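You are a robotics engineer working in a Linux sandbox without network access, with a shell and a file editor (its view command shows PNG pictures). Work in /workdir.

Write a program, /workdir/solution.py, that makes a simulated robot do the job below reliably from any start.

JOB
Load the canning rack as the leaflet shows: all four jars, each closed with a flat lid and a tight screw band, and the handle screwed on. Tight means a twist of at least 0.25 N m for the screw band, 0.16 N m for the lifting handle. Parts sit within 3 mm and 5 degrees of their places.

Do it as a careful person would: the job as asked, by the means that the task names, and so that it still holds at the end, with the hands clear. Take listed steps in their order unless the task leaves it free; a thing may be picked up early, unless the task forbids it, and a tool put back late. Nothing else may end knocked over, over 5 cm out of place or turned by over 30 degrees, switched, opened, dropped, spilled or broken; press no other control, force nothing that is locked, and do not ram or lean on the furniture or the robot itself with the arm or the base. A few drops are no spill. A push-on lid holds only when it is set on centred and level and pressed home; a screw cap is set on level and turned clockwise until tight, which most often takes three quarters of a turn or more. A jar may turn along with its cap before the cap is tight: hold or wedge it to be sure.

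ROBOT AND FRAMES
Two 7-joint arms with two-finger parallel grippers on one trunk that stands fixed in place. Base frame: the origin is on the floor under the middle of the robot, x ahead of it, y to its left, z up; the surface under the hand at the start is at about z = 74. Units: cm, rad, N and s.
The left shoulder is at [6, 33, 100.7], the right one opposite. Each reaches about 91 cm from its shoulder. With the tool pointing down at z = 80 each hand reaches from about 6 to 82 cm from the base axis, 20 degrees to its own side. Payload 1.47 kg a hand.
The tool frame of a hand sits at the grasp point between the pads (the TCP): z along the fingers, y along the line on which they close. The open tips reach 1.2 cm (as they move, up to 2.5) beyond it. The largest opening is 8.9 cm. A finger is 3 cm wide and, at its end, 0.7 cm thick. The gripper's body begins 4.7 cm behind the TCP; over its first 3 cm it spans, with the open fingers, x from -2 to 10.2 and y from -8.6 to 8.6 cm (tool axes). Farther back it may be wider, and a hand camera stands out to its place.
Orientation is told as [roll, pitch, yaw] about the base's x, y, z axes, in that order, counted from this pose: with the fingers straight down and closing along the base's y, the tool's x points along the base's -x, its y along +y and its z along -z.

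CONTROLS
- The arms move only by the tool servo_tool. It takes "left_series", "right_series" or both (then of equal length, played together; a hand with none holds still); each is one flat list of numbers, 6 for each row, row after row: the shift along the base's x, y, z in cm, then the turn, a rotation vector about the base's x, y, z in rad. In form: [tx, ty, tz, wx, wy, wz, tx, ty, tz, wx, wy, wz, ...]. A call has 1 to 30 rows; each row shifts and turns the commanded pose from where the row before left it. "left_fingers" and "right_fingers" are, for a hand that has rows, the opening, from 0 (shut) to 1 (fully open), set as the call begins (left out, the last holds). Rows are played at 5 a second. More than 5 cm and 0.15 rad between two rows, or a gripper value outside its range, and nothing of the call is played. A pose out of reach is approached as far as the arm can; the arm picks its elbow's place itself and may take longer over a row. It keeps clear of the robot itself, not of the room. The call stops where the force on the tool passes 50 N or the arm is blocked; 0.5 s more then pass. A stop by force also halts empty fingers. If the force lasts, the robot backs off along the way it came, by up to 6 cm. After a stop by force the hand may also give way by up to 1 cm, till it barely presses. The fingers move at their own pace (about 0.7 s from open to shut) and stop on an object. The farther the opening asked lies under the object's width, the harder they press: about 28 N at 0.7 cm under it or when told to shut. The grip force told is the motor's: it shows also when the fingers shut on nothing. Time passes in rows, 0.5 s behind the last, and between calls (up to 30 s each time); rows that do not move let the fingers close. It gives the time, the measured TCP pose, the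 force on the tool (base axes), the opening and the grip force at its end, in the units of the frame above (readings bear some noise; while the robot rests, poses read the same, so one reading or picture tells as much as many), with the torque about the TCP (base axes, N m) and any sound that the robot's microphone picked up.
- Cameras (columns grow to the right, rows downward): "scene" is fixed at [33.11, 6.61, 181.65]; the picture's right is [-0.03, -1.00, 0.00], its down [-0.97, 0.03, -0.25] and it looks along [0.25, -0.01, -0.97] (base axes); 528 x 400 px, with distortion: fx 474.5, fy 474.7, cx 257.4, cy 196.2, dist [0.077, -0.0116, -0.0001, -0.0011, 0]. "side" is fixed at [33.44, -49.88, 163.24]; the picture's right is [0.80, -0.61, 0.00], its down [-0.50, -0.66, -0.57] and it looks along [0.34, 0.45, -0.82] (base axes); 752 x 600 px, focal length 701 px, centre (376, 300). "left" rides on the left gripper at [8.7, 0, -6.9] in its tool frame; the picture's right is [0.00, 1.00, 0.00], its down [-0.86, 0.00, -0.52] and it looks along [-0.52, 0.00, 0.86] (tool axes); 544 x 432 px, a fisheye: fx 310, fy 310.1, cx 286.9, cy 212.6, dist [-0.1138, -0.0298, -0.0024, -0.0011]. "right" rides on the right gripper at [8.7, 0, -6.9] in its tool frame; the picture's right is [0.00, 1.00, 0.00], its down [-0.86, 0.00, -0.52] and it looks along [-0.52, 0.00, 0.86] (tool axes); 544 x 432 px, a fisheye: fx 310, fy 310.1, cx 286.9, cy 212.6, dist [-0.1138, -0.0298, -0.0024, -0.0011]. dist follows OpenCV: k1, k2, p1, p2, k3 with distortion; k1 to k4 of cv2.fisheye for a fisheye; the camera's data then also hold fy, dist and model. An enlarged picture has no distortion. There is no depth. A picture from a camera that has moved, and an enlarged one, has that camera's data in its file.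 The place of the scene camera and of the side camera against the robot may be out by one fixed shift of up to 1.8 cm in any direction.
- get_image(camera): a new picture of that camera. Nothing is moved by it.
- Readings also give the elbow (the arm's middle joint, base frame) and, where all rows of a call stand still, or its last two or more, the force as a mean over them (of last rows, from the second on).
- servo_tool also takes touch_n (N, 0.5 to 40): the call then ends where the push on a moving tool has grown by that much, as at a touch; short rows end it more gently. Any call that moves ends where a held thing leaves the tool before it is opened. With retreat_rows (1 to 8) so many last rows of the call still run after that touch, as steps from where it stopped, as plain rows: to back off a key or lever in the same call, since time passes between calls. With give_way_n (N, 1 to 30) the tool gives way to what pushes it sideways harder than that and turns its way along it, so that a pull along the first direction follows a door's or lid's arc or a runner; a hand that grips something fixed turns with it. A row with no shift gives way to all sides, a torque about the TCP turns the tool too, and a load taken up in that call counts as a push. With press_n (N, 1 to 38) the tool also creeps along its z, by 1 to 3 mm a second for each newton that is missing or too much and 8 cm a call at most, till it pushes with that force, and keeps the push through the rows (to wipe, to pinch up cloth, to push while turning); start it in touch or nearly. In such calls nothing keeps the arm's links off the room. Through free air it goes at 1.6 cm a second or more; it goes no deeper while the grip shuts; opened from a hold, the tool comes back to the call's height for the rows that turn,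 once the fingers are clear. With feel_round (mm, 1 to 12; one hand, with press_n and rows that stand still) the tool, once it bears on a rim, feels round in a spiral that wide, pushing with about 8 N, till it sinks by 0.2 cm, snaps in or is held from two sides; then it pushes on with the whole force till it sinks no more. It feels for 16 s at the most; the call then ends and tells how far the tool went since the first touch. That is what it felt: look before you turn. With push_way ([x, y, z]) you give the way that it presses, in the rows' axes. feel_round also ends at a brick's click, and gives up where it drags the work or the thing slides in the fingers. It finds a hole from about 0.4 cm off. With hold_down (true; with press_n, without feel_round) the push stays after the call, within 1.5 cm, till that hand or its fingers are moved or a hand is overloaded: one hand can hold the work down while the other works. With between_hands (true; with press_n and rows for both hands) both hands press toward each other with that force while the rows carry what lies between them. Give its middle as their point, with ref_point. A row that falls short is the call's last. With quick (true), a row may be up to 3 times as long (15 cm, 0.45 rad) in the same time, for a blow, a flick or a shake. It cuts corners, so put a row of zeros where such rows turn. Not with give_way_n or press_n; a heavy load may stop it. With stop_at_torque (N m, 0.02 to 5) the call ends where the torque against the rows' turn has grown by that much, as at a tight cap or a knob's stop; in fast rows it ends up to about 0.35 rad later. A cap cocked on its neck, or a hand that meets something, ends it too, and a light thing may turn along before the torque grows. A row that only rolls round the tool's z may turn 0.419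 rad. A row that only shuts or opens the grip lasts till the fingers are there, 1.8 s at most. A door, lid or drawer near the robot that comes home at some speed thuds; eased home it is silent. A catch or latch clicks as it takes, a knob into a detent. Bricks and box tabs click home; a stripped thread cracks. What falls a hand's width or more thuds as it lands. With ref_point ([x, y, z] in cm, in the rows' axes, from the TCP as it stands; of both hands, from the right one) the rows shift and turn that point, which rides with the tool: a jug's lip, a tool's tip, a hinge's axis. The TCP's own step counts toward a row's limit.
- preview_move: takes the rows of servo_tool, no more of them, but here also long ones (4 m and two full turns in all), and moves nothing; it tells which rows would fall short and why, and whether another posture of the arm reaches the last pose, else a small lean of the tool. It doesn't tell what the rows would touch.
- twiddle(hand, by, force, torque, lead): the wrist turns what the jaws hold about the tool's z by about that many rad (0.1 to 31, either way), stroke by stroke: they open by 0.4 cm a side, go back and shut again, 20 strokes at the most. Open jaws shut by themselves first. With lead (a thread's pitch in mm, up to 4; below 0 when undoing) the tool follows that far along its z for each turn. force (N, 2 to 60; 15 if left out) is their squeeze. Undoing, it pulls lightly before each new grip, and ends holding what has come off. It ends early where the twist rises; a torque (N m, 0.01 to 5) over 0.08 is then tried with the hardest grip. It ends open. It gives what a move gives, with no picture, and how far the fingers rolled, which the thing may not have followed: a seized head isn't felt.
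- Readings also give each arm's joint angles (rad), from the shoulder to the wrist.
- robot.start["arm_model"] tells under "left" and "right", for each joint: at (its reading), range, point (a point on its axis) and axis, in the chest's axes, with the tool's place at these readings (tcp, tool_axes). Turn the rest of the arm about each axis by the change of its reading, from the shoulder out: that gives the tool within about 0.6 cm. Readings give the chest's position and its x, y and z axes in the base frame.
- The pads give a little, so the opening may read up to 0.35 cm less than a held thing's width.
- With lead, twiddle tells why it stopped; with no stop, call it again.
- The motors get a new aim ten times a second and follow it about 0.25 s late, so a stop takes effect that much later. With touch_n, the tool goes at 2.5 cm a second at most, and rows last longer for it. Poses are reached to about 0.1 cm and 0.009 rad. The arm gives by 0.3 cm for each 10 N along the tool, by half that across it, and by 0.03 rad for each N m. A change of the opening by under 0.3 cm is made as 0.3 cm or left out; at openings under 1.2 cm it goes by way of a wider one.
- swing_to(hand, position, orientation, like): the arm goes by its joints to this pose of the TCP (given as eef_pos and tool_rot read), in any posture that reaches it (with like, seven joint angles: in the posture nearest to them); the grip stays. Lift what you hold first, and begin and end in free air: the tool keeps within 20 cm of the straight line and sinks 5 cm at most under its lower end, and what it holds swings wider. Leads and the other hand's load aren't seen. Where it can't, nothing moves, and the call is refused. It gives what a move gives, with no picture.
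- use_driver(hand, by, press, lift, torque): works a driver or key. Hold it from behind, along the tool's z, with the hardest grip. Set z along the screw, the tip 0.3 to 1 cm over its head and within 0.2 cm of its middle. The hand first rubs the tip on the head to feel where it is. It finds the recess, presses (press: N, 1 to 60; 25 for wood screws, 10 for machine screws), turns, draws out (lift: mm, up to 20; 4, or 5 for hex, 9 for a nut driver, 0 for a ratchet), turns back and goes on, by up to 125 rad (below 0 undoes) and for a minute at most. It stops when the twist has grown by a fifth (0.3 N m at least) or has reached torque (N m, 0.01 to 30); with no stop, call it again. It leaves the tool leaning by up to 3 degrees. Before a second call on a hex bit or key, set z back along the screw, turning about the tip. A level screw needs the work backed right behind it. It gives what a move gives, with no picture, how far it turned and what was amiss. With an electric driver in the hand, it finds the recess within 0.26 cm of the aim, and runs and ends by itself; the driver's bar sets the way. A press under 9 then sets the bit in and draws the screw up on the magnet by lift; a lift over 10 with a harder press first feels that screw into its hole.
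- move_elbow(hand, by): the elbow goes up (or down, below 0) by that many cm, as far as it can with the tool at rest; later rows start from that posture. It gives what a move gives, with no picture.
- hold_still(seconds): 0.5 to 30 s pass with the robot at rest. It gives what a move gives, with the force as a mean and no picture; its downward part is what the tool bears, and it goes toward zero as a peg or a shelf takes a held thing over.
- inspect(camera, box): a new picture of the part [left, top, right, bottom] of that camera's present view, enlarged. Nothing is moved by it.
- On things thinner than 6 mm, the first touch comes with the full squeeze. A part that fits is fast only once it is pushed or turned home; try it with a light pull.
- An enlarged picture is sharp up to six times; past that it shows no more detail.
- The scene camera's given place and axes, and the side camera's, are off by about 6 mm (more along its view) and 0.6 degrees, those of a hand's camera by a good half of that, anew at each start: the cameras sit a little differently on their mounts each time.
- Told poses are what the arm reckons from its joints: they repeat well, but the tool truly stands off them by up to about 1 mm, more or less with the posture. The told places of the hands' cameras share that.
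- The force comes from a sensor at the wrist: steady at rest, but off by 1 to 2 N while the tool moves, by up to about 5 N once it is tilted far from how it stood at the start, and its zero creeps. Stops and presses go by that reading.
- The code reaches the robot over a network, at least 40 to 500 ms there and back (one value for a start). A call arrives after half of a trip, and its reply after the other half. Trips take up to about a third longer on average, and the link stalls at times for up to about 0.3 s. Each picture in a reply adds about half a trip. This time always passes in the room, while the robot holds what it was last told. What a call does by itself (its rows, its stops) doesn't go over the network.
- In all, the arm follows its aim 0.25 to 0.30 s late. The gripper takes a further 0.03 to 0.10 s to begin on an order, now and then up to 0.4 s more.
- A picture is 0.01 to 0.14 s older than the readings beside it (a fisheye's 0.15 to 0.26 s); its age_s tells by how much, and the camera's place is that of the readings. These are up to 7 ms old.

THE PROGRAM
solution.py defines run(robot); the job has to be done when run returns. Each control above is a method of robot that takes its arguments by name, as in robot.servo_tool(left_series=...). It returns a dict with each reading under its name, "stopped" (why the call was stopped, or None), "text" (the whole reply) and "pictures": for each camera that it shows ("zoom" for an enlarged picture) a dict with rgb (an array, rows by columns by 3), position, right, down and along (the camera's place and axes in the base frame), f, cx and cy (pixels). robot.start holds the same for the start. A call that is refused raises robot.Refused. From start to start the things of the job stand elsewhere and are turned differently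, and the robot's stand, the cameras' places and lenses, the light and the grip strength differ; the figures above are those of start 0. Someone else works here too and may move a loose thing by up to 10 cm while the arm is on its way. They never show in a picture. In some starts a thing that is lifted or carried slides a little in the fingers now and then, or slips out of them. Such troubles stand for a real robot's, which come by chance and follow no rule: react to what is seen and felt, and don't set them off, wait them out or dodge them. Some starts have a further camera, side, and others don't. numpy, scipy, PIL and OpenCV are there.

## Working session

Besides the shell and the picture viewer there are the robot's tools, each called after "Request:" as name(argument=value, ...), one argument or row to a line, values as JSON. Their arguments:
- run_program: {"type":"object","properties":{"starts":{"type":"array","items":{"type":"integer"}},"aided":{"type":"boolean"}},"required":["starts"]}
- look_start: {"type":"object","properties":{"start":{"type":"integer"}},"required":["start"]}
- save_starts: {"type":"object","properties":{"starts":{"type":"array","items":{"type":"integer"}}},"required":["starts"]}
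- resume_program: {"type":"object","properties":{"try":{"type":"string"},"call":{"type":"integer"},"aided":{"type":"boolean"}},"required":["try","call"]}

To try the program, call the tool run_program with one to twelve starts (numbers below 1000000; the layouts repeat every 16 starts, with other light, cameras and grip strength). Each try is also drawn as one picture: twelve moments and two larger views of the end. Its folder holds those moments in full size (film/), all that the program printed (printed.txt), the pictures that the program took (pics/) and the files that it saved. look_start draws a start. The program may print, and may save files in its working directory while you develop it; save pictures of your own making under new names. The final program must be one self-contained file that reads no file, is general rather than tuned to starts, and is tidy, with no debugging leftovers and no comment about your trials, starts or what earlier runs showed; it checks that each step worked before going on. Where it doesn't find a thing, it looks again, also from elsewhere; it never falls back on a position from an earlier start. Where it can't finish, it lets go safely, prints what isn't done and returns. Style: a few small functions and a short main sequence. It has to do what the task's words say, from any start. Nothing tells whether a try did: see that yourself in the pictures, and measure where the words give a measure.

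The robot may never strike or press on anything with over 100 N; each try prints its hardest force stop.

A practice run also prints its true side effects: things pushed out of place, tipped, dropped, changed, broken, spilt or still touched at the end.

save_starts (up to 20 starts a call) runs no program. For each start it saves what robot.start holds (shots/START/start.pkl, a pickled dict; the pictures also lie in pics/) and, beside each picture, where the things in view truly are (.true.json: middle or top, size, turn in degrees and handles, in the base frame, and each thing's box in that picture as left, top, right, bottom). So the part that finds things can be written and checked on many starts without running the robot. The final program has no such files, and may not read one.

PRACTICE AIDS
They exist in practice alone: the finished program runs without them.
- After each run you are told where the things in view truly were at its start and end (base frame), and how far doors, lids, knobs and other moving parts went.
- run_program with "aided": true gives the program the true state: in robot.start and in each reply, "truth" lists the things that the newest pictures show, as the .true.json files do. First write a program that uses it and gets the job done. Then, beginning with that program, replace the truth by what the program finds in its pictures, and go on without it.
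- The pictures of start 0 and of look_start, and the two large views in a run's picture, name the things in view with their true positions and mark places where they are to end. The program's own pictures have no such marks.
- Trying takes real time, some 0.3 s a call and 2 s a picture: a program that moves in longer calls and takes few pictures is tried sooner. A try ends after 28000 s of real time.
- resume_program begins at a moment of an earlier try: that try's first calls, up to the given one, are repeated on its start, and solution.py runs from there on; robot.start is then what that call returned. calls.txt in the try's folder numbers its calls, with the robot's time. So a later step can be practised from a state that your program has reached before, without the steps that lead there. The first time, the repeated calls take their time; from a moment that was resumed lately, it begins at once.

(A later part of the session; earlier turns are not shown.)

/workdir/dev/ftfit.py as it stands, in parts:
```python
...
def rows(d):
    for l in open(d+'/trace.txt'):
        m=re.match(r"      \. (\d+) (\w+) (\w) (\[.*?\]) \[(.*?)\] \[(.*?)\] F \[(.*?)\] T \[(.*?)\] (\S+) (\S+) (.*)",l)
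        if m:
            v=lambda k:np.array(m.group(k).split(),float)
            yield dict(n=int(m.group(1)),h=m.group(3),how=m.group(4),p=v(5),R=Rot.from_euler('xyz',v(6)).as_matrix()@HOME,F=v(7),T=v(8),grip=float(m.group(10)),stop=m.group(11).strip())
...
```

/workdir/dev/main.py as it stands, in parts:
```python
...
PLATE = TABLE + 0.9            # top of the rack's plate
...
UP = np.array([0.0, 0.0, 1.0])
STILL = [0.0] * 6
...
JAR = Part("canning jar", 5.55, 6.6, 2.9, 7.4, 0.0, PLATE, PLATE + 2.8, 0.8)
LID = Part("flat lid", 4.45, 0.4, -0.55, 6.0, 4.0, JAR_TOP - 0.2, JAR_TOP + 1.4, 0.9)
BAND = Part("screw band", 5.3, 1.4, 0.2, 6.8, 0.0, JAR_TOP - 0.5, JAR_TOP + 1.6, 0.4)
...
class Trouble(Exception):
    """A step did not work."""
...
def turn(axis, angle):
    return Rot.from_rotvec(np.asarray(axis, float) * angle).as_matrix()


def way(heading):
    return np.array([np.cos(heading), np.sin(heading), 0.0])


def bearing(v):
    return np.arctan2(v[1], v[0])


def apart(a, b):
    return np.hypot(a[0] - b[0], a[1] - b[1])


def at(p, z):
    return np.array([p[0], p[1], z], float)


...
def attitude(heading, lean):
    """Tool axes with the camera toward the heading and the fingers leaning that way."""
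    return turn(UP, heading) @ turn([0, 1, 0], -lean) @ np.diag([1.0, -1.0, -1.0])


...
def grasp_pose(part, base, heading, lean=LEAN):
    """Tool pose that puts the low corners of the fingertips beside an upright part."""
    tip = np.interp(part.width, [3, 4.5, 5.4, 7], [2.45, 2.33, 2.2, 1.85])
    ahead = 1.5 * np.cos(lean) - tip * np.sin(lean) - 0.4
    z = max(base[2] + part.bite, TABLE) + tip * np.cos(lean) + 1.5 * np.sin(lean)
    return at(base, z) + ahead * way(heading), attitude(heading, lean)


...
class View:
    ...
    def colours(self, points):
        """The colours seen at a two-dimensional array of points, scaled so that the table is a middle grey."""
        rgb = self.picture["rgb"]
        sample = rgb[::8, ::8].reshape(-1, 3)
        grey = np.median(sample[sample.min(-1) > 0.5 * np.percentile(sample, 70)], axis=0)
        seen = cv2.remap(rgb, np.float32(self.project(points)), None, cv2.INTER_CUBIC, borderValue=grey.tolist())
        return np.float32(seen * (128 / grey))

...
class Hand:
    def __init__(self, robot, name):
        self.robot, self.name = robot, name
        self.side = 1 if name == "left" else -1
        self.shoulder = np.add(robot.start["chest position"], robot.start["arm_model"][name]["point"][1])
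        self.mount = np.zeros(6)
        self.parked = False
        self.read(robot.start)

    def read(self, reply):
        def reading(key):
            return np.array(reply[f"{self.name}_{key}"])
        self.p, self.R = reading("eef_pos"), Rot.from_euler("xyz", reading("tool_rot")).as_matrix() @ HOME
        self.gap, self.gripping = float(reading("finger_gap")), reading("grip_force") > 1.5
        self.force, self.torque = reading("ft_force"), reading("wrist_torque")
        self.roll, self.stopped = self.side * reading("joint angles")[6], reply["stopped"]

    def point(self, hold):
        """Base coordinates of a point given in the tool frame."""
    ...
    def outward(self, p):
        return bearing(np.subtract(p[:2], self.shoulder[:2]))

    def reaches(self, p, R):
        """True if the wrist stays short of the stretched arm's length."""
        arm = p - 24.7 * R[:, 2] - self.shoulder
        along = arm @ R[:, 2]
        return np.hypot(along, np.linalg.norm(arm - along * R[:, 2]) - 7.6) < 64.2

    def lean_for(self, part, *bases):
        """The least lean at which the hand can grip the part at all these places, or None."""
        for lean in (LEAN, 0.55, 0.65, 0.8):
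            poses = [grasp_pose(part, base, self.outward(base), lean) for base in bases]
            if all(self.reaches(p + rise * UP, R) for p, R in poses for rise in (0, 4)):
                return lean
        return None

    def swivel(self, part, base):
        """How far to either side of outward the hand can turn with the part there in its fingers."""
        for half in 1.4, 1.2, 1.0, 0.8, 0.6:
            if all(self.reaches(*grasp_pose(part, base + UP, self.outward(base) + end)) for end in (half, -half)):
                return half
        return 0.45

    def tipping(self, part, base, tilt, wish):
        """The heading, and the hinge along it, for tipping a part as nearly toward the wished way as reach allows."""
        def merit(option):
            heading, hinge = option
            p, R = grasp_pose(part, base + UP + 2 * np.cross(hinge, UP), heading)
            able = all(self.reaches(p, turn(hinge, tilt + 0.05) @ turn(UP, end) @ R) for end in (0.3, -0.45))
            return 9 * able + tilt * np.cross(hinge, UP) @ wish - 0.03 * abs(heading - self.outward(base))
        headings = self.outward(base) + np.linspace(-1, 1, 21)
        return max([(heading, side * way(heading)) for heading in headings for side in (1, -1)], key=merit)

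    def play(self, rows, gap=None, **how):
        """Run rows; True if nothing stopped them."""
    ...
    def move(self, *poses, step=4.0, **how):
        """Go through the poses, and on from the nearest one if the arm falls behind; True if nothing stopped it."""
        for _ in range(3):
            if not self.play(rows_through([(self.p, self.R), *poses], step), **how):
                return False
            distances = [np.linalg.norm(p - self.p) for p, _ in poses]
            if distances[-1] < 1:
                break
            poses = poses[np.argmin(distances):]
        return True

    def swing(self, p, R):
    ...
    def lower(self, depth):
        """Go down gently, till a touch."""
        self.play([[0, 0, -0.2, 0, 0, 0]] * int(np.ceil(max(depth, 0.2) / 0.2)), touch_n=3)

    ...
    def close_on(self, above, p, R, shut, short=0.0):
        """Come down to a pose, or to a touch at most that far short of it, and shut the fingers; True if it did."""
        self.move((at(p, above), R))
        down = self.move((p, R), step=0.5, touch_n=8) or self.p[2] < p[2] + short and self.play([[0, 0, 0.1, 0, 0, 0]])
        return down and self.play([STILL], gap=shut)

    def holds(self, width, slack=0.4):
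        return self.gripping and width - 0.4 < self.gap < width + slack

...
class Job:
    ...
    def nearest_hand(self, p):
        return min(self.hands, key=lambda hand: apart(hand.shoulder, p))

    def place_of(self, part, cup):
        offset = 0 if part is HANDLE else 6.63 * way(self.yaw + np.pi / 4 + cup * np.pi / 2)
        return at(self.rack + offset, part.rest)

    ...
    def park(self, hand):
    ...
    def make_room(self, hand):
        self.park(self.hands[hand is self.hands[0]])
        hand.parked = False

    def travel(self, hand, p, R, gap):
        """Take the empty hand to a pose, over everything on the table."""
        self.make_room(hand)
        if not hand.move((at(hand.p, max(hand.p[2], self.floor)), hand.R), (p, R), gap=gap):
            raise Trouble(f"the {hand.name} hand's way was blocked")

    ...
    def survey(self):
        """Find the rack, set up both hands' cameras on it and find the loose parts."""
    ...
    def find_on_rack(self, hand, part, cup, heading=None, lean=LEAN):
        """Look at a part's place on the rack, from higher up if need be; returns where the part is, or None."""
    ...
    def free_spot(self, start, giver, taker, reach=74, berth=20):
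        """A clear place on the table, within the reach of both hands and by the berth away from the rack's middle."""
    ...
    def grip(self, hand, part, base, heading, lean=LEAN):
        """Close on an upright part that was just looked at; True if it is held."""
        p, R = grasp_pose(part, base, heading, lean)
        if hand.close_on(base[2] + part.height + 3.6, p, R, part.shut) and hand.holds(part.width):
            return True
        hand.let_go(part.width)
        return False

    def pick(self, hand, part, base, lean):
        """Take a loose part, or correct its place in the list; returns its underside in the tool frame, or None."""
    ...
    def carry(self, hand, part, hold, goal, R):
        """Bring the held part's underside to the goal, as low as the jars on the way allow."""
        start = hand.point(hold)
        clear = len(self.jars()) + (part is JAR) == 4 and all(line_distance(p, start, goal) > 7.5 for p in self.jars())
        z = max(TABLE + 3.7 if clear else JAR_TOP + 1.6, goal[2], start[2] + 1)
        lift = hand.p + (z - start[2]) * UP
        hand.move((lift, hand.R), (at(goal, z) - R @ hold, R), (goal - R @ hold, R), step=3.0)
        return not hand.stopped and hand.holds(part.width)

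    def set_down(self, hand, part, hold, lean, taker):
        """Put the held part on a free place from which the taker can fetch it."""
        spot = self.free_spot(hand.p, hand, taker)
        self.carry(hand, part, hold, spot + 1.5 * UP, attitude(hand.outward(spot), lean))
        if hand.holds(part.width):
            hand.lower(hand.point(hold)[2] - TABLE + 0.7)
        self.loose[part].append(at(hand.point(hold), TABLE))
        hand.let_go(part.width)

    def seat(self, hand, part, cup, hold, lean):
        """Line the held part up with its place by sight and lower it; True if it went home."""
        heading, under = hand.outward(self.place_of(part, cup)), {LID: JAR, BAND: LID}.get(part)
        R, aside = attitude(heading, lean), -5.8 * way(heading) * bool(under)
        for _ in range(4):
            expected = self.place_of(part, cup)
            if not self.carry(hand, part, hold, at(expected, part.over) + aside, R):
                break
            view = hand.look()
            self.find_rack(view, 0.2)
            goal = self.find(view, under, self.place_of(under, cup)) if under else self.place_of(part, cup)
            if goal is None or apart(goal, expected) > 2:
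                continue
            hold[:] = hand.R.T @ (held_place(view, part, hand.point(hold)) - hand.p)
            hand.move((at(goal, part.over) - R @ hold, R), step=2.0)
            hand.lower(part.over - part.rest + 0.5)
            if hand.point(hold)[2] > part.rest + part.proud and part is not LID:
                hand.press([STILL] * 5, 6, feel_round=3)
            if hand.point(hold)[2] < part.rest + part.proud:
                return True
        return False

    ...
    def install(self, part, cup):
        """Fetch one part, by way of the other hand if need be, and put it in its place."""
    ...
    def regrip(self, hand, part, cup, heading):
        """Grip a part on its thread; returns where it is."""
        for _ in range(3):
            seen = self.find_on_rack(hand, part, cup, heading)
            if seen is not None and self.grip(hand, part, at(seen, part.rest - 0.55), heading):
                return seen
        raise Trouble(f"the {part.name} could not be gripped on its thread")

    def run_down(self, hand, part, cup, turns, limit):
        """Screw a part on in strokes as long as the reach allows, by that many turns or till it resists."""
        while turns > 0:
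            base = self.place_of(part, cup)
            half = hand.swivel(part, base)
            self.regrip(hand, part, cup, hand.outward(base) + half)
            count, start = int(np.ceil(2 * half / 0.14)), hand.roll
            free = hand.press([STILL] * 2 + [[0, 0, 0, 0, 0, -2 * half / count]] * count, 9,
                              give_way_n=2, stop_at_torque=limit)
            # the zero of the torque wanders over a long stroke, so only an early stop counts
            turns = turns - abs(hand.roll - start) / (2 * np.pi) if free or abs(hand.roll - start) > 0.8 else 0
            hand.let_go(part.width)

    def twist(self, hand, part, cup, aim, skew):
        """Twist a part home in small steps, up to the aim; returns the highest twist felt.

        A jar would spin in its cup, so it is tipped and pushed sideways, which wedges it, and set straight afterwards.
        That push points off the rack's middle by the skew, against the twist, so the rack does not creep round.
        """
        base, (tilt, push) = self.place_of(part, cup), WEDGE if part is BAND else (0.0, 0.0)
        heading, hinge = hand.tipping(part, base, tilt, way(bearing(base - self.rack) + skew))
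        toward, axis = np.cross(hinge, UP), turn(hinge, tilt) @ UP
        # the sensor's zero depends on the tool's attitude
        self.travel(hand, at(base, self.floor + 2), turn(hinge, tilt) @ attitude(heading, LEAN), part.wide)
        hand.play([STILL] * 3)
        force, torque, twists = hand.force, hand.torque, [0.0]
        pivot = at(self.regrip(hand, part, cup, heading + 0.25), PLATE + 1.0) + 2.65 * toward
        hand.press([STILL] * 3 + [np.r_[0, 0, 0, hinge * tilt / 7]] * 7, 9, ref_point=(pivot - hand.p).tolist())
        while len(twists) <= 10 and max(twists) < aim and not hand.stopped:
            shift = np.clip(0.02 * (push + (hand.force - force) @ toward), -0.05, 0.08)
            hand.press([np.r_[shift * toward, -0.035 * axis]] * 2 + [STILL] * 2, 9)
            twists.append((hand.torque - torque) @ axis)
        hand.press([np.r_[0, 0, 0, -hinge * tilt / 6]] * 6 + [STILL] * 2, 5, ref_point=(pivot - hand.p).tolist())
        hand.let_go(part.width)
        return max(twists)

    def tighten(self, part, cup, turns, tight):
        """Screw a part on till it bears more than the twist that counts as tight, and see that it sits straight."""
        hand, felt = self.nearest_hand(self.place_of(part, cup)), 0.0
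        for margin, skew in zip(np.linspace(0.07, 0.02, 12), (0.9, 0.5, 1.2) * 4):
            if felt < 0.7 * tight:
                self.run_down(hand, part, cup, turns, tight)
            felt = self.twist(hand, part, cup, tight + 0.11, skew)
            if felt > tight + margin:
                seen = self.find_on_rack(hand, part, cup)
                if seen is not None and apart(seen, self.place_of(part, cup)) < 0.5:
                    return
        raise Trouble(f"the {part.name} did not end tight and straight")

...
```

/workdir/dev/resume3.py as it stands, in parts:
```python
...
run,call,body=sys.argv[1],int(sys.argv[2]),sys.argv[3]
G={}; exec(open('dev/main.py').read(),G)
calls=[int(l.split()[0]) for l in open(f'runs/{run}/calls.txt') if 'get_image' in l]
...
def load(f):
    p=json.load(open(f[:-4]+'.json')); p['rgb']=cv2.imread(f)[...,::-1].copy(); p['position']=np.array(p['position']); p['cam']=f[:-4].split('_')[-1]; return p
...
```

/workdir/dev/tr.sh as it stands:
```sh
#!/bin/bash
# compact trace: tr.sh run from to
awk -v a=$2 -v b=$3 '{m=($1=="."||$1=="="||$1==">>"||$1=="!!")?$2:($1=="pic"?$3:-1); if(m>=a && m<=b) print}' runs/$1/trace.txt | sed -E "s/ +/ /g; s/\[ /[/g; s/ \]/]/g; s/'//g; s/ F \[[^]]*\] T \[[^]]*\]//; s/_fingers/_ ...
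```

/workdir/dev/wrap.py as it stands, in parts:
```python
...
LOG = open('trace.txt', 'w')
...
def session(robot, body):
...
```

```bash
cd /workdir; python3 - <<'E'
s=open('dev/main.py').read()
def rep(a,b):
    global s
    assert s.count(a)==1,(s.count(a),a); s=s.replace(a,b)
rep('''        self.parked = False
        self.read(robot.start)
''','''        self.span = 64.2                   # from the shoulder to the wrist of the stretched arm
        self.parked = False
        self.read(robot.start)
''')
rep('''        self.roll, self.stopped = self.side * reading("joint angles")[6], reply["stopped"]
''','''        self.roll, self.stopped = self.side * reading("joint angles")[6], reply["stopped"]
        self.flipped = abs(reading("joint angles")[4]) > 1.6    # a wrist that has turned over shortens the reach
''')
rep("- 7.6) < 64.2","- 7.6) < self.span")
rep('''        """The heading, and the hinge along it, for tipping a part as nearly toward the wished way as reach allows."""
        def merit(option):
            heading, hinge = option
            p, R = grasp_pose(part, base + UP + 2 * np.cross(hinge, UP), heading)
            able = all(self.reaches(p, turn(hinge, tilt + 0.05) @ turn(UP, end) @ R) for end in (0.3, -0.45))
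            return 9 * able + tilt * np.cross(hinge, UP) @ wish - 0.03 * abs(heading - self.outward(base))
        headings = self.outward(base) + np.linspace(-1, 1, 21)
        return max([(heading, side * way(heading)) for heading in headings for side in (1, -1)], key=merit)
''','''        """Ways to tip a part toward the wished side: the merit, this hand, its heading and the hinge along that."""
        for offset in np.linspace(-1, 1, 21):
            heading = self.outward(base) + offset
            p, R = grasp_pose(part, base + UP, heading)
            for hinge in way(heading), -way(heading):
                toward = np.cross(hinge, UP)
                able = all(self.reaches(p + 6 * tip * toward, turn(hinge, tip) @ turn(UP, end) @ R)
                           for tip in (0, tilt + 0.05) for end in (0.3, -0.45))
                yield 9 * able + tilt * toward @ wish - 0.03 * (abs(offset) + self.parked), self, heading, hinge
''')
rep('''        """Go through the poses, and on from the nearest one if the arm falls behind; True if nothing stopped it."""''',
'''        """Go through the poses, and on from the nearest one if the arm falls behind; True if it arrived."""''')
rep('''            if distances[-1] < 1:
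                break
            poses = poses[np.argmin(distances):]
        return True
''','''            if distances[-1] < 0.6:
                return True
            poses = poses[np.argmin(distances):]
        if self.reaches(*poses[-1]) and not self.flipped:
            self.span -= 1
        return False
''')
rep('''        down = self.move((p, R), step=0.5, touch_n=8) or self.p[2] < p[2] + short and self.play([[0, 0, 0.1, 0, 0, 0]])
        return down and self.play([STILL], gap=shut)
''','''        down = self.move((p, R), step=0.5, touch_n=8) or self.p[2] < p[2] + short and self.play([[0, 0, 0.1, 0, 0, 0]])
        return down and apart(self.p, p) < 1 and self.play([STILL], gap=shut)
''')
rep('''        self.make_room(hand)
        if not hand.move((at(hand.p, max(hand.p[2], self.floor)), hand.R), (p, R), gap=gap):
''','''        if hand.flipped:
            self.park(hand)
        self.make_room(hand)
        hand.move((at(hand.p, max(hand.p[2], self.floor)), hand.R), (p, R), gap=gap)
        if hand.stopped:
''')
rep('''        hand.move((lift, hand.R), (at(goal, z) - R @ hold, R), (goal - R @ hold, R), step=3.0)
        return not hand.stopped and hand.holds(part.width)
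''','''        arrived = hand.move((lift, hand.R), (at(goal, z) - R @ hold, R), (goal - R @ hold, R), step=3.0)
        return arrived and hand.holds(part.width)
''')
rep('''        spot = self.free_spot(hand.p, hand, taker)
        self.carry''','''        spot = self.free_spot(hand.p, hand, taker, reach=60 if hand.flipped else 74)
        self.carry''')
rep('''            hand.move((at(goal, part.over) - R @ hold, R), step=2.0)
            hand.lower(''','''            if not hand.move((at(goal, part.over) - R @ hold, R), step=2.0):
                break
            hand.lower(''')
rep('''        """Grip a part on its thread; returns where it is."""
        for _ in range(3):
            seen = self.find_on_rack(hand, part, cup, heading)
            if seen is not None and self.grip(hand, part, at(seen, part.rest - 0.55), heading):
                return seen
        raise Trouble(f"the {part.name} could not be gripped on its thread")
''','''        """Grip a part on its thread; returns where it is, or None if the grip failed."""
        seen = self.find_on_rack(hand, part, cup, heading)
        return seen if seen is not None and self.grip(hand, part, at(seen, part.rest - 0.55), heading) else None
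''')
rep('''    def run_down(self, hand, part, cup, turns, limit):''','''    def run_down(self, part, cup, turns, limit):''')
rep('''        while turns > 0:
            base = self.place_of(part, cup)
            half = hand.swivel(part, base)
            self.regrip(hand, part, cup, hand.outward(base) + half)
''','''        hand, misses = self.nearest_hand(self.place_of(part, cup)), 0
        while turns > 0:
            base = self.place_of(part, cup)
            half = hand.swivel(part, base) * 0.8 ** misses
            if self.regrip(hand, part, cup, hand.outward(base) + half) is None:
                misses += 1
                if misses > 4:
                    raise Trouble(f"the {part.name} could not be gripped on its thread")
                continue
''')
rep('''    def twist(self, hand, part, cup, aim, skew):''','''    def twist(self, part, cup, aim, skew):''')
rep('''        heading, hinge = hand.tipping(part, base, tilt, way(bearing(base - self.rack) + skew))
''','''        wish = way(bearing(base - self.rack) + skew)
        options = [option for hand in self.hands for option in hand.tipping(part, base, tilt, wish)]
        _, hand, heading, hinge = max(options, key=lambda option: option[0])
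''')
rep('''        pivot = at(self.regrip(hand, part, cup, heading + 0.25), PLATE + 1.0) + 2.65 * toward
''','''        if (seen := self.regrip(hand, part, cup, heading + 0.25)) is None:
            return 0.0
        pivot = at(seen, PLATE + 1.0) + 2.65 * toward
''')
rep('''        hand, felt = self.nearest_hand(self.place_of(part, cup)), 0.0
''','''        felt = 0.0
''')
rep('''self.run_down(hand, part, cup, turns, tight)''','''self.run_down(part, cup, turns, tight)''')
rep('''            felt = self.twist(hand, part, cup, tight + 0.11, skew)
            if felt > tight + margin:
                seen = self.find_on_rack(hand, part, cup)
''','''            felt = self.twist(part, cup, tight + 0.11, skew)
            if felt > tight + margin:
                seen = self.find_on_rack(min(self.hands, key=lambda hand: hand.parked), part, cup)
''')
open('dev/main.py','w').write(s)
E
cat > dev/x6.py <<'E'

import random
def body(job):
    rnd = random.Random(int(abs(job.hands[0].p[0]) * 100) + 7); armed = [None]; play = Hand.play
    def cut(hand, rows, gap=None, **how):
        kind = armed[0]
        if kind and hand.gripping and len(rows) > 4 and not how and gap is None:
            k = min(rnd.choice([2, 3, 3, 4, 4, 5, 6, 8]), len(rows) - 2); armed[0] = None
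            play(hand, rows[:k]); p = hand.p
            play(hand, [np.array(rows[k]) * f for f in (0.1, 0.2, 0.3)], gap=8.9)
            hand.stopped = 'dropped'; job.robot.hold_still(seconds=3); job.robot.get_image(camera=hand.name)
            print('>> DROP', kind.name, k, p, file=LOG)
            return False
        return play(hand, rows, gap, **how)
    Hand.play = cut
    job.survey()
    for cup in range(4): job.install(JAR, cup)
    for part in LID, BAND:
        for cup, base in enumerate(list(job.loose[part])):
            goal = job.place_of(part, cup); hand = job.nearest_hand(base)
            lean = hand.lean_for(part, base, goal) or 0.8
            hold = job.pick(hand, part, base, lean)
            if hold is not None:
                armed[0] = part
                job.carry(hand, part, hold, at(goal, part.over) - 5.8 * way(hand.outward(goal)), attitude(hand.outward(goal), lean))
def run(robot): session(robot, body)
E
cat dev/main.py dev/wrap.py dev/x6.py > solution.py; python3 -c "import ast;ast.parse(open('/workdir/solution.py').read())"
```

```text
(no output)
```

Request:
run_program(
  starts=[0,1,2,3,5,7,9,12],
  aided=true,
)

```text
start 0: the program ran to its end; ended at 270 s after 148 calls; force stops 0; side effects: none; picture: runs/054_start0/film.png
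truly, at the start (base frame, cm): canning rack middle [69.5, 8.1, 75.4], turned 105.0 degrees; canning jar middle [70.3, 33.3, 77.3], turned -16.0 degrees; flat lid middle [52.0, 17.0, 76.2], turned -90.0 degrees; canning jar middle [66.4, 25.3, 77.3], turned -177.0 degrees; flat lid middle [52.0, 9.0, 76.2], turned -90.0 degrees; canning jar middle [79.8, 46.5, 77.3], turned 151.0 degrees; flat lid middle [52.0, 1.0, 76.2], turned -90.0 degrees; canning jar middle [86.8, 34.0, 77.3], turned 166.0 degrees; flat lid middle [52.0, -7.0, 76.2], turned -90.0 degrees; screw band middle [61.1, -14.5, 74.7], turned -176.0 degrees; screw band middle [80.7, -21.1, 74.7], turned -177.0 degrees; screw band middle [42.1, -3.6, 74.7], turned 98.0 degrees; screw band middle [51.7, -17.6, 74.7], turned 9.0 degrees; lifting handle middle [63.0, -36.6, 75.7], turned 157.0 degrees; lid stand middle [52.0, 5.0, 75.0], turned -90.0 degrees
truly, at the end (base frame, cm): canning rack middle [69.5, 8.1, 75.4], turned 105.0 degrees; canning jar middle [63.8, 11.4, 78.2], turned -36.0 degrees; flat lid middle [57.7, 15.0, 74.2], turned -59.0 degrees; canning jar middle [72.8, 13.8, 78.2], turned 146.0 degrees; flat lid middle [52.1, 9.1, 76.2], turned -93.0 degrees; canning jar middle [75.1, 4.8, 78.2], turned 124.0 degrees; flat lid middle [55.6, 2.5, 74.6], turned -107.0 degrees; canning jar middle [66.1, 2.4, 78.2], turned 142.0 degrees; flat lid middle [57.4, -1.6, 74.2], turned -93.0 degrees; screw band middle [61.1, -14.6, 74.7], turned -172.0 degrees; screw band middle [80.2, -19.9, 74.7], turned 178.0 degrees; screw band middle [33.8, -8.6, 74.7], turned 97.0 degrees; screw band middle [51.8, -19.0, 74.7], turned 5.0 degrees; lifting handle middle [63.0, -36.6, 75.7], turned 157.0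 degrees
DONE 145

start 1: the program ran to its end; ended at 273 s after 144 calls; force stops 0; side effects: none; picture: runs/054_start1/film.png
truly, at the start (base frame, cm): canning rack middle [71.7, -4.6, 75.4], turned 100.0 degrees; canning jar middle [60.3, 12.9, 77.3], turned -52.0 degrees; flat lid middle [51.5, 3.6, 76.2], turned -95.0 degrees; canning jar middle [72.8, 34.1, 77.3], turned -32.0 degrees; flat lid middle [50.8, -4.4, 76.2], turned -95.0 degrees; canning jar middle [60.9, 25.0, 77.3], turned 80.0 degrees; flat lid middle [50.0, -12.3, 76.2], turned -95.0 degrees; canning jar middle [81.0, 12.5, 77.3], turned 159.0 degrees; flat lid middle [49.3, -20.3, 76.2], turned -95.0 degrees; screw band middle [61.6, -25.6, 74.7], turned 8.0 degrees; screw band middle [60.9, -36.5, 74.7], turned -91.0 degrees; screw band middle [76.2, -25.4, 74.7], turned 98.0 degrees; screw band middle [78.9, -38.1, 74.7], turned -98.0 degrees; lifting handle middle [63.9, -41.7, 75.7], turned 55.0 degrees; lid stand middle [50.4, -8.4, 75.0], turned -95.0 degrees
truly, at the end (base frame, cm): canning rack middle [71.9, -4.5, 75.4], turned 100.0 degrees; canning jar middle [66.5, -0.7, 78.2], turned -62.0 degrees; flat lid middle [55.4, 1.8, 74.5], turned -56.0 degrees; canning jar middle [77.2, -8.4, 78.2], turned -64.0 degrees; flat lid middle [59.3, -3.6, 74.2], turned 52.0 degrees; canning jar middle [68.1, -9.9, 78.2], turned 52.0 degrees; flat lid middle [53.4, -10.6, 74.6], turned -155.0 degrees; canning jar middle [75.6, 0.9, 78.2], turned 150.0 degrees; flat lid middle [44.9, -16.9, 74.4], turned 139.0 degrees; screw band middle [60.0, -19.5, 74.7], turned 12.0 degrees; screw band middle [60.9, -36.6, 74.7], turned -90.0 degrees; screw band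 middle [76.0, -25.5, 74.7], turned 98.0 degrees; screw band middle [78.8, -38.1, 74.7], turned -100.0 degrees; lifting handle middle [63.9, -41.7, 75.7], turned 55.0 degrees
DONE 141

start 2: the program ran to its end; ended at 148 s after 78 calls; force stops 0; side effects: none; picture: runs/054_start2/film.png
truly, at the start (base frame, cm): canning rack middle [70.7, 2.4, 75.4], turned 174.0 degrees; canning jar middle [88.1, 30.2, 77.3], turned 174.0 degrees; flat lid middle [51.3, 19.0, 76.2], turned -91.0 degrees; canning jar middle [62.2, 18.6, 77.3], turned -87.0 degrees; flat lid middle [51.1, 11.0, 76.2], turned -91.0 degrees; canning jar middle [78.3, 26.1, 77.3], turned -52.0 degrees; flat lid middle [50.9, 3.0, 76.2], turned -91.0 degrees; canning jar middle [55.8, 28.1, 77.3], turned -81.0 degrees; flat lid middle [50.7, -5.0, 76.2], turned -91.0 degrees; screw band middle [76.5, -22.7, 74.7], turned 87.0 degrees; screw band middle [66.0, -23.8, 74.7], turned 171.0 degrees; screw band middle [59.6, -13.8, 74.7], turned -177.0 degrees; screw band middle [55.2, -40.7, 74.7], turned -48.0 degrees; lifting handle middle [45.3, -20.2, 75.7], turned -160.0 degrees; lid stand middle [51.0, 7.0, 75.0], turned -91.0 degrees
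truly, at the end (base frame, cm): canning rack middle [70.7, 2.4, 75.4], turned 174.0 degrees; canning jar middle [87.7, 26.2, 76.8], turned 173.0 degrees; flat lid middle [51.3, 19.0, 76.2], turned -91.0 degrees; canning jar middle [75.8, 6.5, 78.2], turned -94.0 degrees; flat lid middle [51.1, 11.0, 76.2], turned -91.0 degrees; canning jar middle [66.6, 7.5, 78.2], turned -71.0 degrees; flat lid middle [50.9, 3.0, 76.2], turned -91.0 degrees; canning jar middle [65.6, -1.7, 78.2], turned -109.0 degrees; flat lid middle [50.7, -5.0, 76.2], turned -91.0 degrees; screw band middle [76.5, -22.7, 74.7], turned 87.0 degrees; screw band middle [66.0, -23.8, 74.7], turned 171.0 degrees; screw band middle [59.6, -13.8, 74.7], turned -177.0 degrees; screw band middle [55.2, -40.7, 74.7], turned -48.0 degrees; lifting handle middle [45.3, -20.2, 75.7], turned -160.0 degrees
FAILED 74 Refused('it found no way there; nothing moved')

start 3: the program ran to its end; ended at 333 s after 169 calls; force stops 0; side effects: none; picture: runs/054_start3/film.png
truly, at the start (base frame, cm): canning rack middle [67.7, 5.4, 75.4], turned 4.0 degrees; canning jar middle [37.5, -6.3, 77.3], turned -167.0 degrees; flat lid middle [48.3, 12.1, 76.2], turned -90.0 degrees; canning jar middle [69.1, 23.8, 77.3], turned -21.0 degrees; flat lid middle [48.3, 4.1, 76.2], turned -90.0 degrees; canning jar middle [80.8, 27.8, 77.3], turned -42.0 degrees; flat lid middle [48.3, -3.9, 76.2], turned -90.0 degrees; canning jar middle [56.8, 21.3, 77.3], turned 169.0 degrees; flat lid middle [48.3, -11.9, 76.2], turned -90.0 degrees; screw band middle [90.3, -35.4, 74.7], turned 18.0 degrees; screw band middle [51.8, -21.3, 74.7], turned 97.0 degrees; screw band middle [71.9, -18.2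, 74.7], turned 98.0 degrees; screw band middle [74.4, -26.7, 74.7], turned 70.0 degrees; lifting handle middle [59.4, -38.7, 75.7], turned 3.0 degrees; lid stand middle [48.3, 0.1, 75.0], turned -90.0 degrees
truly, at the end (base frame, cm): canning rack middle [67.7, 5.1, 75.4], turned 2.0 degrees; canning jar middle [63.2, 0.3, 78.2], turned -34.0 degrees; flat lid middle [45.8, 7.1, 74.8], turned 81.0 degrees; canning jar middle [72.2, 9.9, 78.2], turned -34.0 degrees; flat lid middle [53.0, 1.7, 74.4], turned -115.0 degrees; canning jar middle [72.7, 0.6, 78.2], turned -64.0 degrees; flat lid middle [50.0, -6.7, 75.6], turned -154.0 degrees; canning jar middle [62.8, 9.5, 78.2], turned 159.0 degrees; flat lid middle [51.3, -13.7, 75.1], turned -89.0 degrees; screw band middle [88.6, -33.2, 74.7], turned 17.0 degrees; screw band middle [51.8, -20.9, 74.7], turned 94.0 degrees; screw band middle [71.9, -19.3, 74.7], turned 97.0 degrees; screw band middle [70.3, -18.2, 75.7], turned 93.0 degrees; lifting handle middle [59.4, -38.7, 75.7], turned 3.0 degrees
DONE 166

start 5: the program ran to its end; ended at 298 s after 157 calls; force stops 0; side effects: none; picture: runs/054_start5/film.png
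truly, at the start (base frame, cm): canning rack middle [70.4, -6.7, 75.4], turned -2.0 degrees; canning jar middle [60.3, 16.3, 77.3], turned 67.0 degrees; flat lid middle [49.9, 6.7, 76.2], turned -90.0 degrees; canning jar middle [65.0, 29.3, 77.3], turned 100.0 degrees; flat lid middle [50.0, -1.3, 76.2], turned -90.0 degrees; canning jar middle [39.3, -5.8, 77.3], turned 139.0 degrees; flat lid middle [50.0, -9.3, 76.2], turned -90.0 degrees; canning jar middle [75.1, 17.2, 77.3], turned -9.0 degrees; flat lid middle [50.0, -17.3, 76.2], turned -90.0 degrees; screw band middle [55.8, -36.1, 74.7], turned 65.0 degrees; screw band middle [66.3, -31.4, 74.7], turned -62.0 degrees; screw band middle [79.4, -28.9, 74.7], turned 76.0 degrees; screw band middle [55.2, -27.1, 74.7], turned 150.0 degrees; lifting handle middle [80.4, -44.7, 75.7], turned 102.0 degrees; lid stand middle [50.0, -5.3, 75.0], turned -90.0 degrees
truly, at the end (base frame, cm): canning rack middle [70.6, -6.7, 75.4], turned -3.0 degrees; canning jar middle [66.1, -1.9, 78.2], turned 53.0 degrees; flat lid middle [59.8, 6.1, 74.2], turned -103.0 degrees; canning jar middle [75.0, -11.6, 78.2], turned 69.0 degrees; flat lid middle [54.9, -2.5, 74.2], turned -5.0 degrees; canning jar middle [65.7, -11.1, 78.2], turned 120.0 degrees; flat lid middle [56.9, -7.5, 74.2], turned -92.0 degrees; canning jar middle [75.5, -2.4, 78.2], turned -25.0 degrees; flat lid middle [50.1, -17.4, 76.2], turned -86.0 degrees; screw band middle [55.7, -36.2, 74.7], turned 67.0 degrees; screw band middle [66.4, -31.5, 74.7], turned -60.0 degrees; screw band middle [79.1, -29.1, 74.7], turned 80.0 degrees; screw band middle [61.7, -18.7, 74.7], turned 163.0 degrees; lifting handle middle [80.4, -44.7, 75.7], turned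 102.0 degrees
DONE 154

start 7: the program ran to its end; ended at 265 s after 155 calls; force stops 0; side effects: none; picture: runs/054_start7/film.png
truly, at the start (base frame, cm): canning rack middle [70.9, 4.4, 75.4], turned 176.0 degrees; canning jar middle [42.0, 18.9, 77.3], turned -108.0 degrees; flat lid middle [55.0, 8.4, 76.2], turned -95.0 degrees; canning jar middle [78.0, 31.0, 77.3], turned -52.0 degrees; flat lid middle [54.3, 0.4, 76.2], turned -95.0 degrees; canning jar middle [54.8, 20.8, 77.3], turned -174.0 degrees; flat lid middle [53.6, -7.6, 76.2], turned -95.0 degrees; canning jar middle [65.8, 26.7, 77.3], turned 51.0 degrees; flat lid middle [52.8, -15.5, 76.2], turned -95.0 degrees; screw band middle [70.8, -27.8, 74.7], turned -154.0 degrees; screw band middle [55.5, -26.4, 74.7], turned 24.0 degrees; screw band middle [74.9, -16.3, 74.7], turned -102.0 degrees; screw band middle [91.2, -36.8, 74.7], turned 163.0 degrees; lifting handle middle [53.2, -39.1, 75.7], turned 40.0 degrees; lid stand middle [53.9, -3.6, 75.0], turned -95.0 degrees
truly, at the end (base frame, cm): canning rack middle [70.9, 4.4, 75.4], turned 176.0 degrees; canning jar middle [66.0, 0.1, 78.2], turned -115.0 degrees; flat lid middle [58.6, 0.4, 74.6], turned -145.0 degrees; canning jar middle [75.2, -0.6, 78.2], turned -77.0 degrees; flat lid middle [59.7, -1.0, 74.6], turned -106.0 degrees; canning jar middle [66.6, 9.4, 78.2], turned 179.0 degrees; flat lid middle [59.4, 4.2, 75.0], turned -81.0 degrees; canning jar middle [75.9, 8.8, 78.2], turned 38.0 degrees; flat lid middle [62.1, -4.8, 74.2], turned -90.0 degrees; screw band middle [71.0, -27.7, 74.7], turned -155.0 degrees; screw band middle [55.3, -25.9, 74.7], turned 21.0 degrees; screw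 band middle [74.8, -16.4, 74.7], turned -105.0 degrees; screw band middle [92.1, -35.4, 74.7], turned 168.0 degrees; lifting handle middle [53.2, -39.1, 75.7], turned 40.0 degrees
DONE 152

start 9: the program ran to its end; ended at 309 s after 146 calls; force stops 0; side effects: none; picture: runs/054_start9/film.png
truly, at the start (base frame, cm): canning rack middle [69.5, -3.9, 75.4], turned -173.0 degrees; canning jar middle [71.9, 32.4, 77.3], turned 129.0 degrees; flat lid middle [52.9, 10.0, 76.2], turned -90.0 degrees; canning jar middle [82.8, 23.0, 77.3], turned 154.0 degrees; flat lid middle [52.9, 2.0, 76.2], turned -90.0 degrees; canning jar middle [71.6, 20.7, 77.3], turned 118.0 degrees; flat lid middle [52.8, -6.0, 76.2], turned -90.0 degrees; canning jar middle [56.5, 26.9, 77.3], turned 93.0 degrees; flat lid middle [52.8, -14.0, 76.2], turned -90.0 degrees; screw band middle [38.2, -12.6, 74.7], turned -7.0 degrees; screw band middle [61.5, -48.0, 74.7], turned -166.0 degrees; screw band middle [89.3, -34.7, 74.7], turned -29.0 degrees; screw band middle [69.1, -36.2, 74.7], turned -32.0 degrees; lifting handle middle [78.6, -25.0, 75.7], turned -15.0 degrees; lid stand middle [52.9, -2.0, 75.0], turned -90.0 degrees
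truly, at the end (base frame, cm): canning rack middle [69.5, -4.1, 75.4], turned -175.0 degrees; canning jar middle [74.6, -8.3, 78.2], turned 99.0 degrees; flat lid middle [49.3, 11.0, 74.6], turned -81.0 degrees; canning jar middle [65.3, -9.1, 78.2], turned 127.0 degrees; flat lid middle [55.9, 9.0, 75.1], turned -85.0 degrees; canning jar middle [73.8, 0.9, 78.2], turned 101.0 degrees; flat lid middle [52.7, -6.0, 76.2], turned -101.0 degrees; canning jar middle [64.4, 0.1, 78.2], turned 70.0 degrees; flat lid middle [52.7, -14.0, 76.2], turned -90.0 degrees; screw band middle [38.3, -12.6, 74.7], turned -4.0 degrees; screw band middle [61.3, -48.4, 74.7], turned -160.0 degrees; screw band middle [89.2, -33.6, 74.7], turned -32.0 degrees; screw band middle [69.1, -38.9, 74.7], turned -36.0 degrees; lifting handle middle [78.6, -25.0, 75.7], turned -15.0 degrees
DONE 143

start 12: the program ran to its end; ended at 273 s after 155 calls; force stops 0; side effects: none; picture: runs/054_start12/film.png
truly, at the start (base frame, cm): canning rack middle [70.5, -3.9, 75.4], turned -66.0 degrees; canning jar middle [46.6, 21.2, 77.3], turned 105.0 degrees; flat lid middle [52.0, 12.0, 76.2], turned -90.0 degrees; canning jar middle [61.0, 38.2, 77.3], turned -53.0 degrees; flat lid middle [52.0, 4.0, 76.2], turned -90.0 degrees; canning jar middle [74.1, 41.6, 77.3], turned 11.0 degrees; flat lid middle [52.0, -4.0, 76.2], turned -90.0 degrees; canning jar middle [59.6, 17.4, 77.3], turned -103.0 degrees; flat lid middle [52.0, -12.0, 76.2], turned -90.0 degrees; screw band middle [43.8, -1.4, 74.7], turned -79.0 degrees; screw band middle [81.5, -28.9, 74.7], turned -8.0 degrees; screw band middle [81.3, -38.7, 74.7], turned 54.0 degrees; screw band middle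 [56.4, -44.3, 74.7], turned 167.0 degrees; lifting handle middle [63.4, -30.3, 75.7], turned -116.0 degrees; lid stand middle [52.0, 0.0, 75.0], turned -90.0 degrees
truly, at the end (base frame, cm): canning rack middle [70.5, -3.9, 75.4], turned -66.0 degrees; canning jar middle [64.4, -1.5, 78.2], turned 80.0 degrees; flat lid middle [52.7, 8.2, 74.8], turned -106.0 degrees; canning jar middle [68.2, -10.0, 78.2], turned -92.0 degrees; flat lid middle [59.2, -6.3, 74.8], turned -114.0 degrees; canning jar middle [76.8, -6.2, 78.2], turned -26.0 degrees; flat lid middle [55.8, -4.6, 74.5], turned -123.0 degrees; canning jar middle [73.0, 2.2, 78.2], turned -111.0 degrees; flat lid middle [48.4, -10.4, 74.6], turned -93.0 degrees; screw band middle [46.6, -5.8, 74.7], turned 152.0 degrees; screw band middle [81.4, -28.9, 74.7], turned -8.0 degrees; screw band middle [80.3, -31.4, 75.6], turned 58.0 degrees; screw band middle [57.1, -41.5, 74.7], turned 170.0 degrees; lifting handle middle [63.4, -30.3, 75.7], turned -116.0 degrees
DONE 152
```

```bash
cd /workdir; cp dev/main_047.py solution.py; python3 - <<'E'
import glob,ast,re
for d in sorted(glob.glob('runs/054_*')):
    L=open(d+'/trace.txt').read().split('\n')
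    E=[ast.literal_eval(l[4:]) for l in L if l.startswith('END')]
    print(d[9:],'k',[l.split()[4] for l in L if l.startswith('>> DROP')],'lids',[(t['centre'][2],t['tilt']) for t in E if t['name']=='flat lid'],'bands',[(t['centre'][2],t['tilt']) for t in E if t['name']=='screw band'])
E
dev/tr.sh 054_start2 56 76; tail -22 runs/054_start2/trace.txt | grep -v END | head -12
```

```text
start0 k ['5', '3', '4', '3', '3', '2', '4'] lids [(74.2, 0), (76.2, 0), (74.6, 13), (74.2, 0)] bands [(74.7, 0), (74.7, 0), (74.7, 0), (74.7, 0)]
start1 k ['4', '4', '4', '4', '4', '2', '4'] lids [(74.5, 11), (74.2, 180), (74.6, 15), (74.4, 6)] bands [(74.7, 0), (74.7, 0), (74.7, 0), (74.7, 0)]
start12 k ['3', '4', '8', '3', '5', '2', '4', '6'] lids [(74.8, 0), (74.8, 9), (74.5, 12), (74.6, 13)] bands [(74.7, 180), (74.7, 0), (75.6, 21), (74.7, 0)]
start2 k [] lids [(76.2, 0), (76.2, 0), (76.2, 0), (76.2, 0)] bands [(74.7, 0), (74.7, 0), (74.7, 0), (74.7, 0)]
start3 k ['3', '3', '2', '2', '8', '5'] lids [(74.8, 164), (74.4, 6), (75.6, 160), (75.1, 28)] bands [(74.7, 0), (74.7, 0), (74.7, 0), (75.7, 24)]
start5 k ['6', '4', '2', '5', '8', '3', '2', '3'] lids [(74.2, 180), (74.2, 0), (74.2, 0), (76.2, 0)] bands [(74.7, 0), (74.7, 0), (74.7, 0), (74.7, 0)]
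start7 k ['8', '8', '6', '5', '3', '3', '3', '2'] lids [(74.6, 14), (74.6, 13), (75.0, 16), (74.2, 0)] bands [(74.7, 0), (74.7, 0), (74.7, 0), (74.7, 0)]
start9 k ['6', '3', '3', '4', '3', '3', '4'] lids [(74.6, 13), (75.1, 28), (76.2, 0), (76.2, 0)] bands [(74.7, 0), (74.7, 0), (74.7, 0), (74.7, 0)]
 . 56 servo l [left_f] [65.72 -1.77 83.77] [0.01 0.45 2.61] 6.85 0.0 q [0.26 0.67 0.3 1.69 -0.39 0.38 0.26] 
 . 57 servo l [left_f] [61.37 0.59 87.53] [0. 0.45 2.61] 7.36 0.0 q [0.2 0.45 0.34 1.92 -0.35 0.36 0.24] 
 = 58 find_rack -> True err [0.07 -0.18] -0.5
 = 58 find JAR [65.58 -1.9 74.9] -> [65.56 -1.94 74.9] err [-0.04 -0.24 0.]
 = 58 place left JAR 2 [-2.68 0.1 5.18] 0.450 -> True 
 = 58 install JAR 2 -> None 
>> 58 install JAR 3
 . 59 servo l [left_f] [84.26 30.79 87.51] [-0.01 0.55 3.12] 7.36 0.2 q [-0.08 0.87 0.16 1.26 -0.23 0.48 0.14] 
 = 60 find JAR [88.04 30.54 74.] -> [88.04 30.01 74.] err [-0.06 -0.19 0.]
 . 61 servo l [] [87.8 29.89 84.18] [-0. 0.55 3.11] 7.36 0.0 q [-0.04 1.09 0.15 0.94 -0.22 0.56 0.12] 
 . 62 servo l [touch_n] [87.76 30.01 79.62] [0.01 0.55 3.11] 7.36 0.0 q [-0.04 1.17 0.15 0.93 -0.22 0.5 0.11] 
 . 63 servo l [left_f] [87.77 30.05 79.67] [0.01 0.55 3.11] 5.56 23.0 q [-0.04 1.17 0.15 0.93 -0.22 0.5 0.11] 
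 = 63 grip left JAR [88.04 30.01 74.] -0.030 0.550 -> True 
 = 63 pick left JAR [88.04 30.54 74.] 0.550 -> [-2.74 0. 4.97] 
 . 64 servo l [] [85.77 24.93 88.75] [0.01 0.55 3.04] 0.0 18.7 q [-0.01 0.94 0.18 1.09 -0.21 0.57 0.1] stopped in row 6 (left hand): the held thing left the tool; 
 !! 64 servo_tool stopped in row 6 (left hand): the held thing left the tool; the commanded pose is now the measured one
 = 64 seat left JAR 3 [-2.74 0. 4.97] 0.550 -> False 
 . 65 servo l [left_f] [85.76 24.93 91.77] [0.01 0.55 3.04] 6.8 0.1 q [-0.01 0.91 0.18 1.06 -0.2 0.63 0.1] 
 . 66 servo l [left_f] [71.52 -1.24 87.52] [-0. 0.55 2.66] 7.41 0.1 q [0.3 0.71 0.21 1.53 -0.32 0.37 0.21] 
 = 67 find_rack -> True err [-0.02 -0.1] -0.5
 = 67 find JAR [74.81 -2.89 74.9] -> None 
 . 68 servo l [left_f] [71.49 -1.08 92.58] [0. 0.55 2.66] 7.43 0.2 q [0.28 0.64 0.26 1.5 -0.28 0.48 0.17] 
 = 69 find_rack -> True err [0.01 -0.12] -0.5
 = 69 find JAR [74.83 -2.92 74.9] -> None 
 = 69 place left JAR 3 [-2.74 0. 4.97] 0.550 -> False 
>> 69 stand JAR 
 . 70 servo l [] [66.15 1.64 98.96] [0. 0.55 2.66] 7.43 0.2 q [0.2 0.36 0.32 1.74 -0.21 0.51 0.14] 
 . 71 swing l [] [42.1 47.94 105.99] [0. 0.45 -2.84] 7.41 0.1 q [-0.39 -0.65 -0.02 2.51 0.05 0.84 -0.14] 
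 = 72 search JAR -> [[87.7 27.01 77.2]] 
 . 73 servo l [left_f] [82.85 27.46 91.46] [0. 0.45 3.07] 8.88 0.0 q [-0.05 0.83 0.2 1.15 -0.2 0.73 0.1] 
 = 74 find JAR [87.7 27.01 74.] -> None 
>> 74 lift JAR [87.75 26.31 77.2] 4.600
 . 75 servo l [] [76.83 27.94 99.03] [0. 0.45 3.07] 8.88 0.1 q [-0.1 0.52 0.23 1.45 -0.16 0.74 0.09] 
 . 76 swing l [] [41.95 48. 105.99] [0. 0.45 -2.84] 8.88 0.1 q [-0.39 -0.65 -0.02 2.51 0.05 0.83 -0.13] 
           ~~~~~~~~~~~~^^
Refused: it found no way there; nothing moved

      . 75 servo l [] [76.83 27.94 99.03] [0.   0.45 3.07] F [-0.9  0.4 -0.5] T [-0.04 -0.15 -0.02] 8.88 0.1 q [-0.1   0.52  0.23  1.45 -0.16  0.74  0.09] 
      . 76 swing l [] [ 41.95  48.   105.99] [ 0.    0.45 -2.84] F [-0.5  0.7 -0.5] T [-0.06 -0.08 -0.05] 8.88 0.1 q [-0.39 -0.65 -0.02  2.51  0.05  0.83 -0.13] 
      pic 24 77 scene
```

```bash
cd /workdir; python3 dev/realdrops.py '02[0-9]_*' '03[0-9]_*' '04[0-7]_*' '054_*' 2>&1 | cut -c1-170 | tail -45; ls runs | cut -c1-3 | uniq -c | awk '$1>=6{printf "%s:%s ",$2,$1}'
```

```text
027_start3 JAR ['seat'] [75.2  16.34 83.32] rack dist 13 -> [([78.8, 23.2, 77.3], 0, 21)]
028_start12 JAR ['seat'] [62.68 18.71 83.18] rack dist 24 -> [([60.1, 19.1, 77.3], 0, 25)]
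028_start23 JAR ['seat'] [68.49 18.8  83.31] rack dist 15 -> [([65.1, 23.9, 77.3], 0, 20)]
030_start37 HANDLE [] [ 65.74 -42.66  79.98] rack dist 36 -> [([71.9, -44.8, 75.6], 91, 38)]
031_start0 LID ['grip'] [58.72 -1.23 77.02] rack dist 15 -> [([52.0, 17.0, 76.2], 0, 20)]
031_start0 LID ['grip'] [59.02 -1.26 77.01] rack dist 14 -> [([52.0, 17.0, 76.2], 0, 20)]
031_start0 LID ['grip'] [59.41 -1.05 77.03] rack dist 14 -> [([52.0, 17.0, 76.2], 0, 20)]
031_start0 LID ['grip'] [59.54 -1.12 77.01] rack dist 14 -> [([52.0, 17.0, 76.2], 0, 20)]
031_start0 LID ['grip'] [60.35 -0.99 77.01] rack dist 13 -> [([52.0, 17.0, 76.2], 0, 20)]
Traceback (most recent call last):
  File "/workdir/dev/realdrops.py", line 9, in <module>
    n=int(l.split()[1]); what=[x for x in T[:i] if x.startswith('>>') and 'install' in x][-1].split()[3]
                              ~~~~~~~~~~~~~~~~~~~~~~~~~~~~~~~~~~~~~~~~~~~~~~~~~~~~~~~~~~~^^^^
IndexError: list index out of range
023:12 028:12 030:12 031:6 033:12 035:8 036:8 038:8 039:12 044:12 047:12 048:12 049:12 054:8 
```

```bash
cd /workdir; python3 dev/realdrops.py '023_*' '033_*' '035_*' '039_*' '044_*' '047_*' '054_*' 2>&1 | cut -c1-170 | tail -45; python3 - <<'E'
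import pickle,cv2,numpy as np,sys
sys.path.insert(0,'dev')
T=[]
for r in ('054_start1','054_start3','054_start5','054_start12'):
    L=pickle.load(open(f'runs/{r}/log.pkl','rb'))
    im=cv2.imdecode(L[-1]['rgb'],1)[...,::-1]
    G={}; exec(open('dev/main.py').read(),G)
    v=G['View'](dict(L[-1],rgb=cv2.imdecode(L[-1]['rgb'],1)))
    T.append(np.clip(v.colours(G['level_grid'](np.array([58,-4,74.5]),20,0.1))[::-1,::-1,::-1]*1.3,0,255).astype(np.uint8))
cv2.imwrite('v/a.png',np.hstack(T))
E
```

```text
033_start64 LID ['set_down'] [59.18 29.57 86.21] rack dist 24 -> [([52.0, 17.0, 76.2], 0, 20)]
033_start65 HANDLE ['stand_up'] [ 60.17 -39.66  87.69] rack dist 38 -> [([59.6, -43.6, 75.6], 92, 42)]
033_start69 JAR ['seat'] [74.77  3.51 83.29] rack dist 11 -> [([74.7, 4.8, 77.0], 86, 12)]
033_start71 HANDLE ['stand_up'] [ 50.44 -21.81  90.19] rack dist 33 -> [([51.9, -20.7, 75.7], 92, 31)]
033_start73 HANDLE [] [ 62.03 -24.05  78.21] rack dist 22 -> [([69.5, -16.8, 75.6], 91, 13)]
Traceback (most recent call last):
  File "/workdir/dev/realdrops.py", line 9, in <module>
    n=int(l.split()[1]); what=[x for x in T[:i] if x.startswith('>>') and 'install' in x][-1].split()[3]
                              ~~~~~~~~~~~~~~~~~~~~~~~~~~~~~~~~~~~~~~~~~~~~~~~~~~~~~~~~~~~^^^^
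IndexError: list index out of range
```

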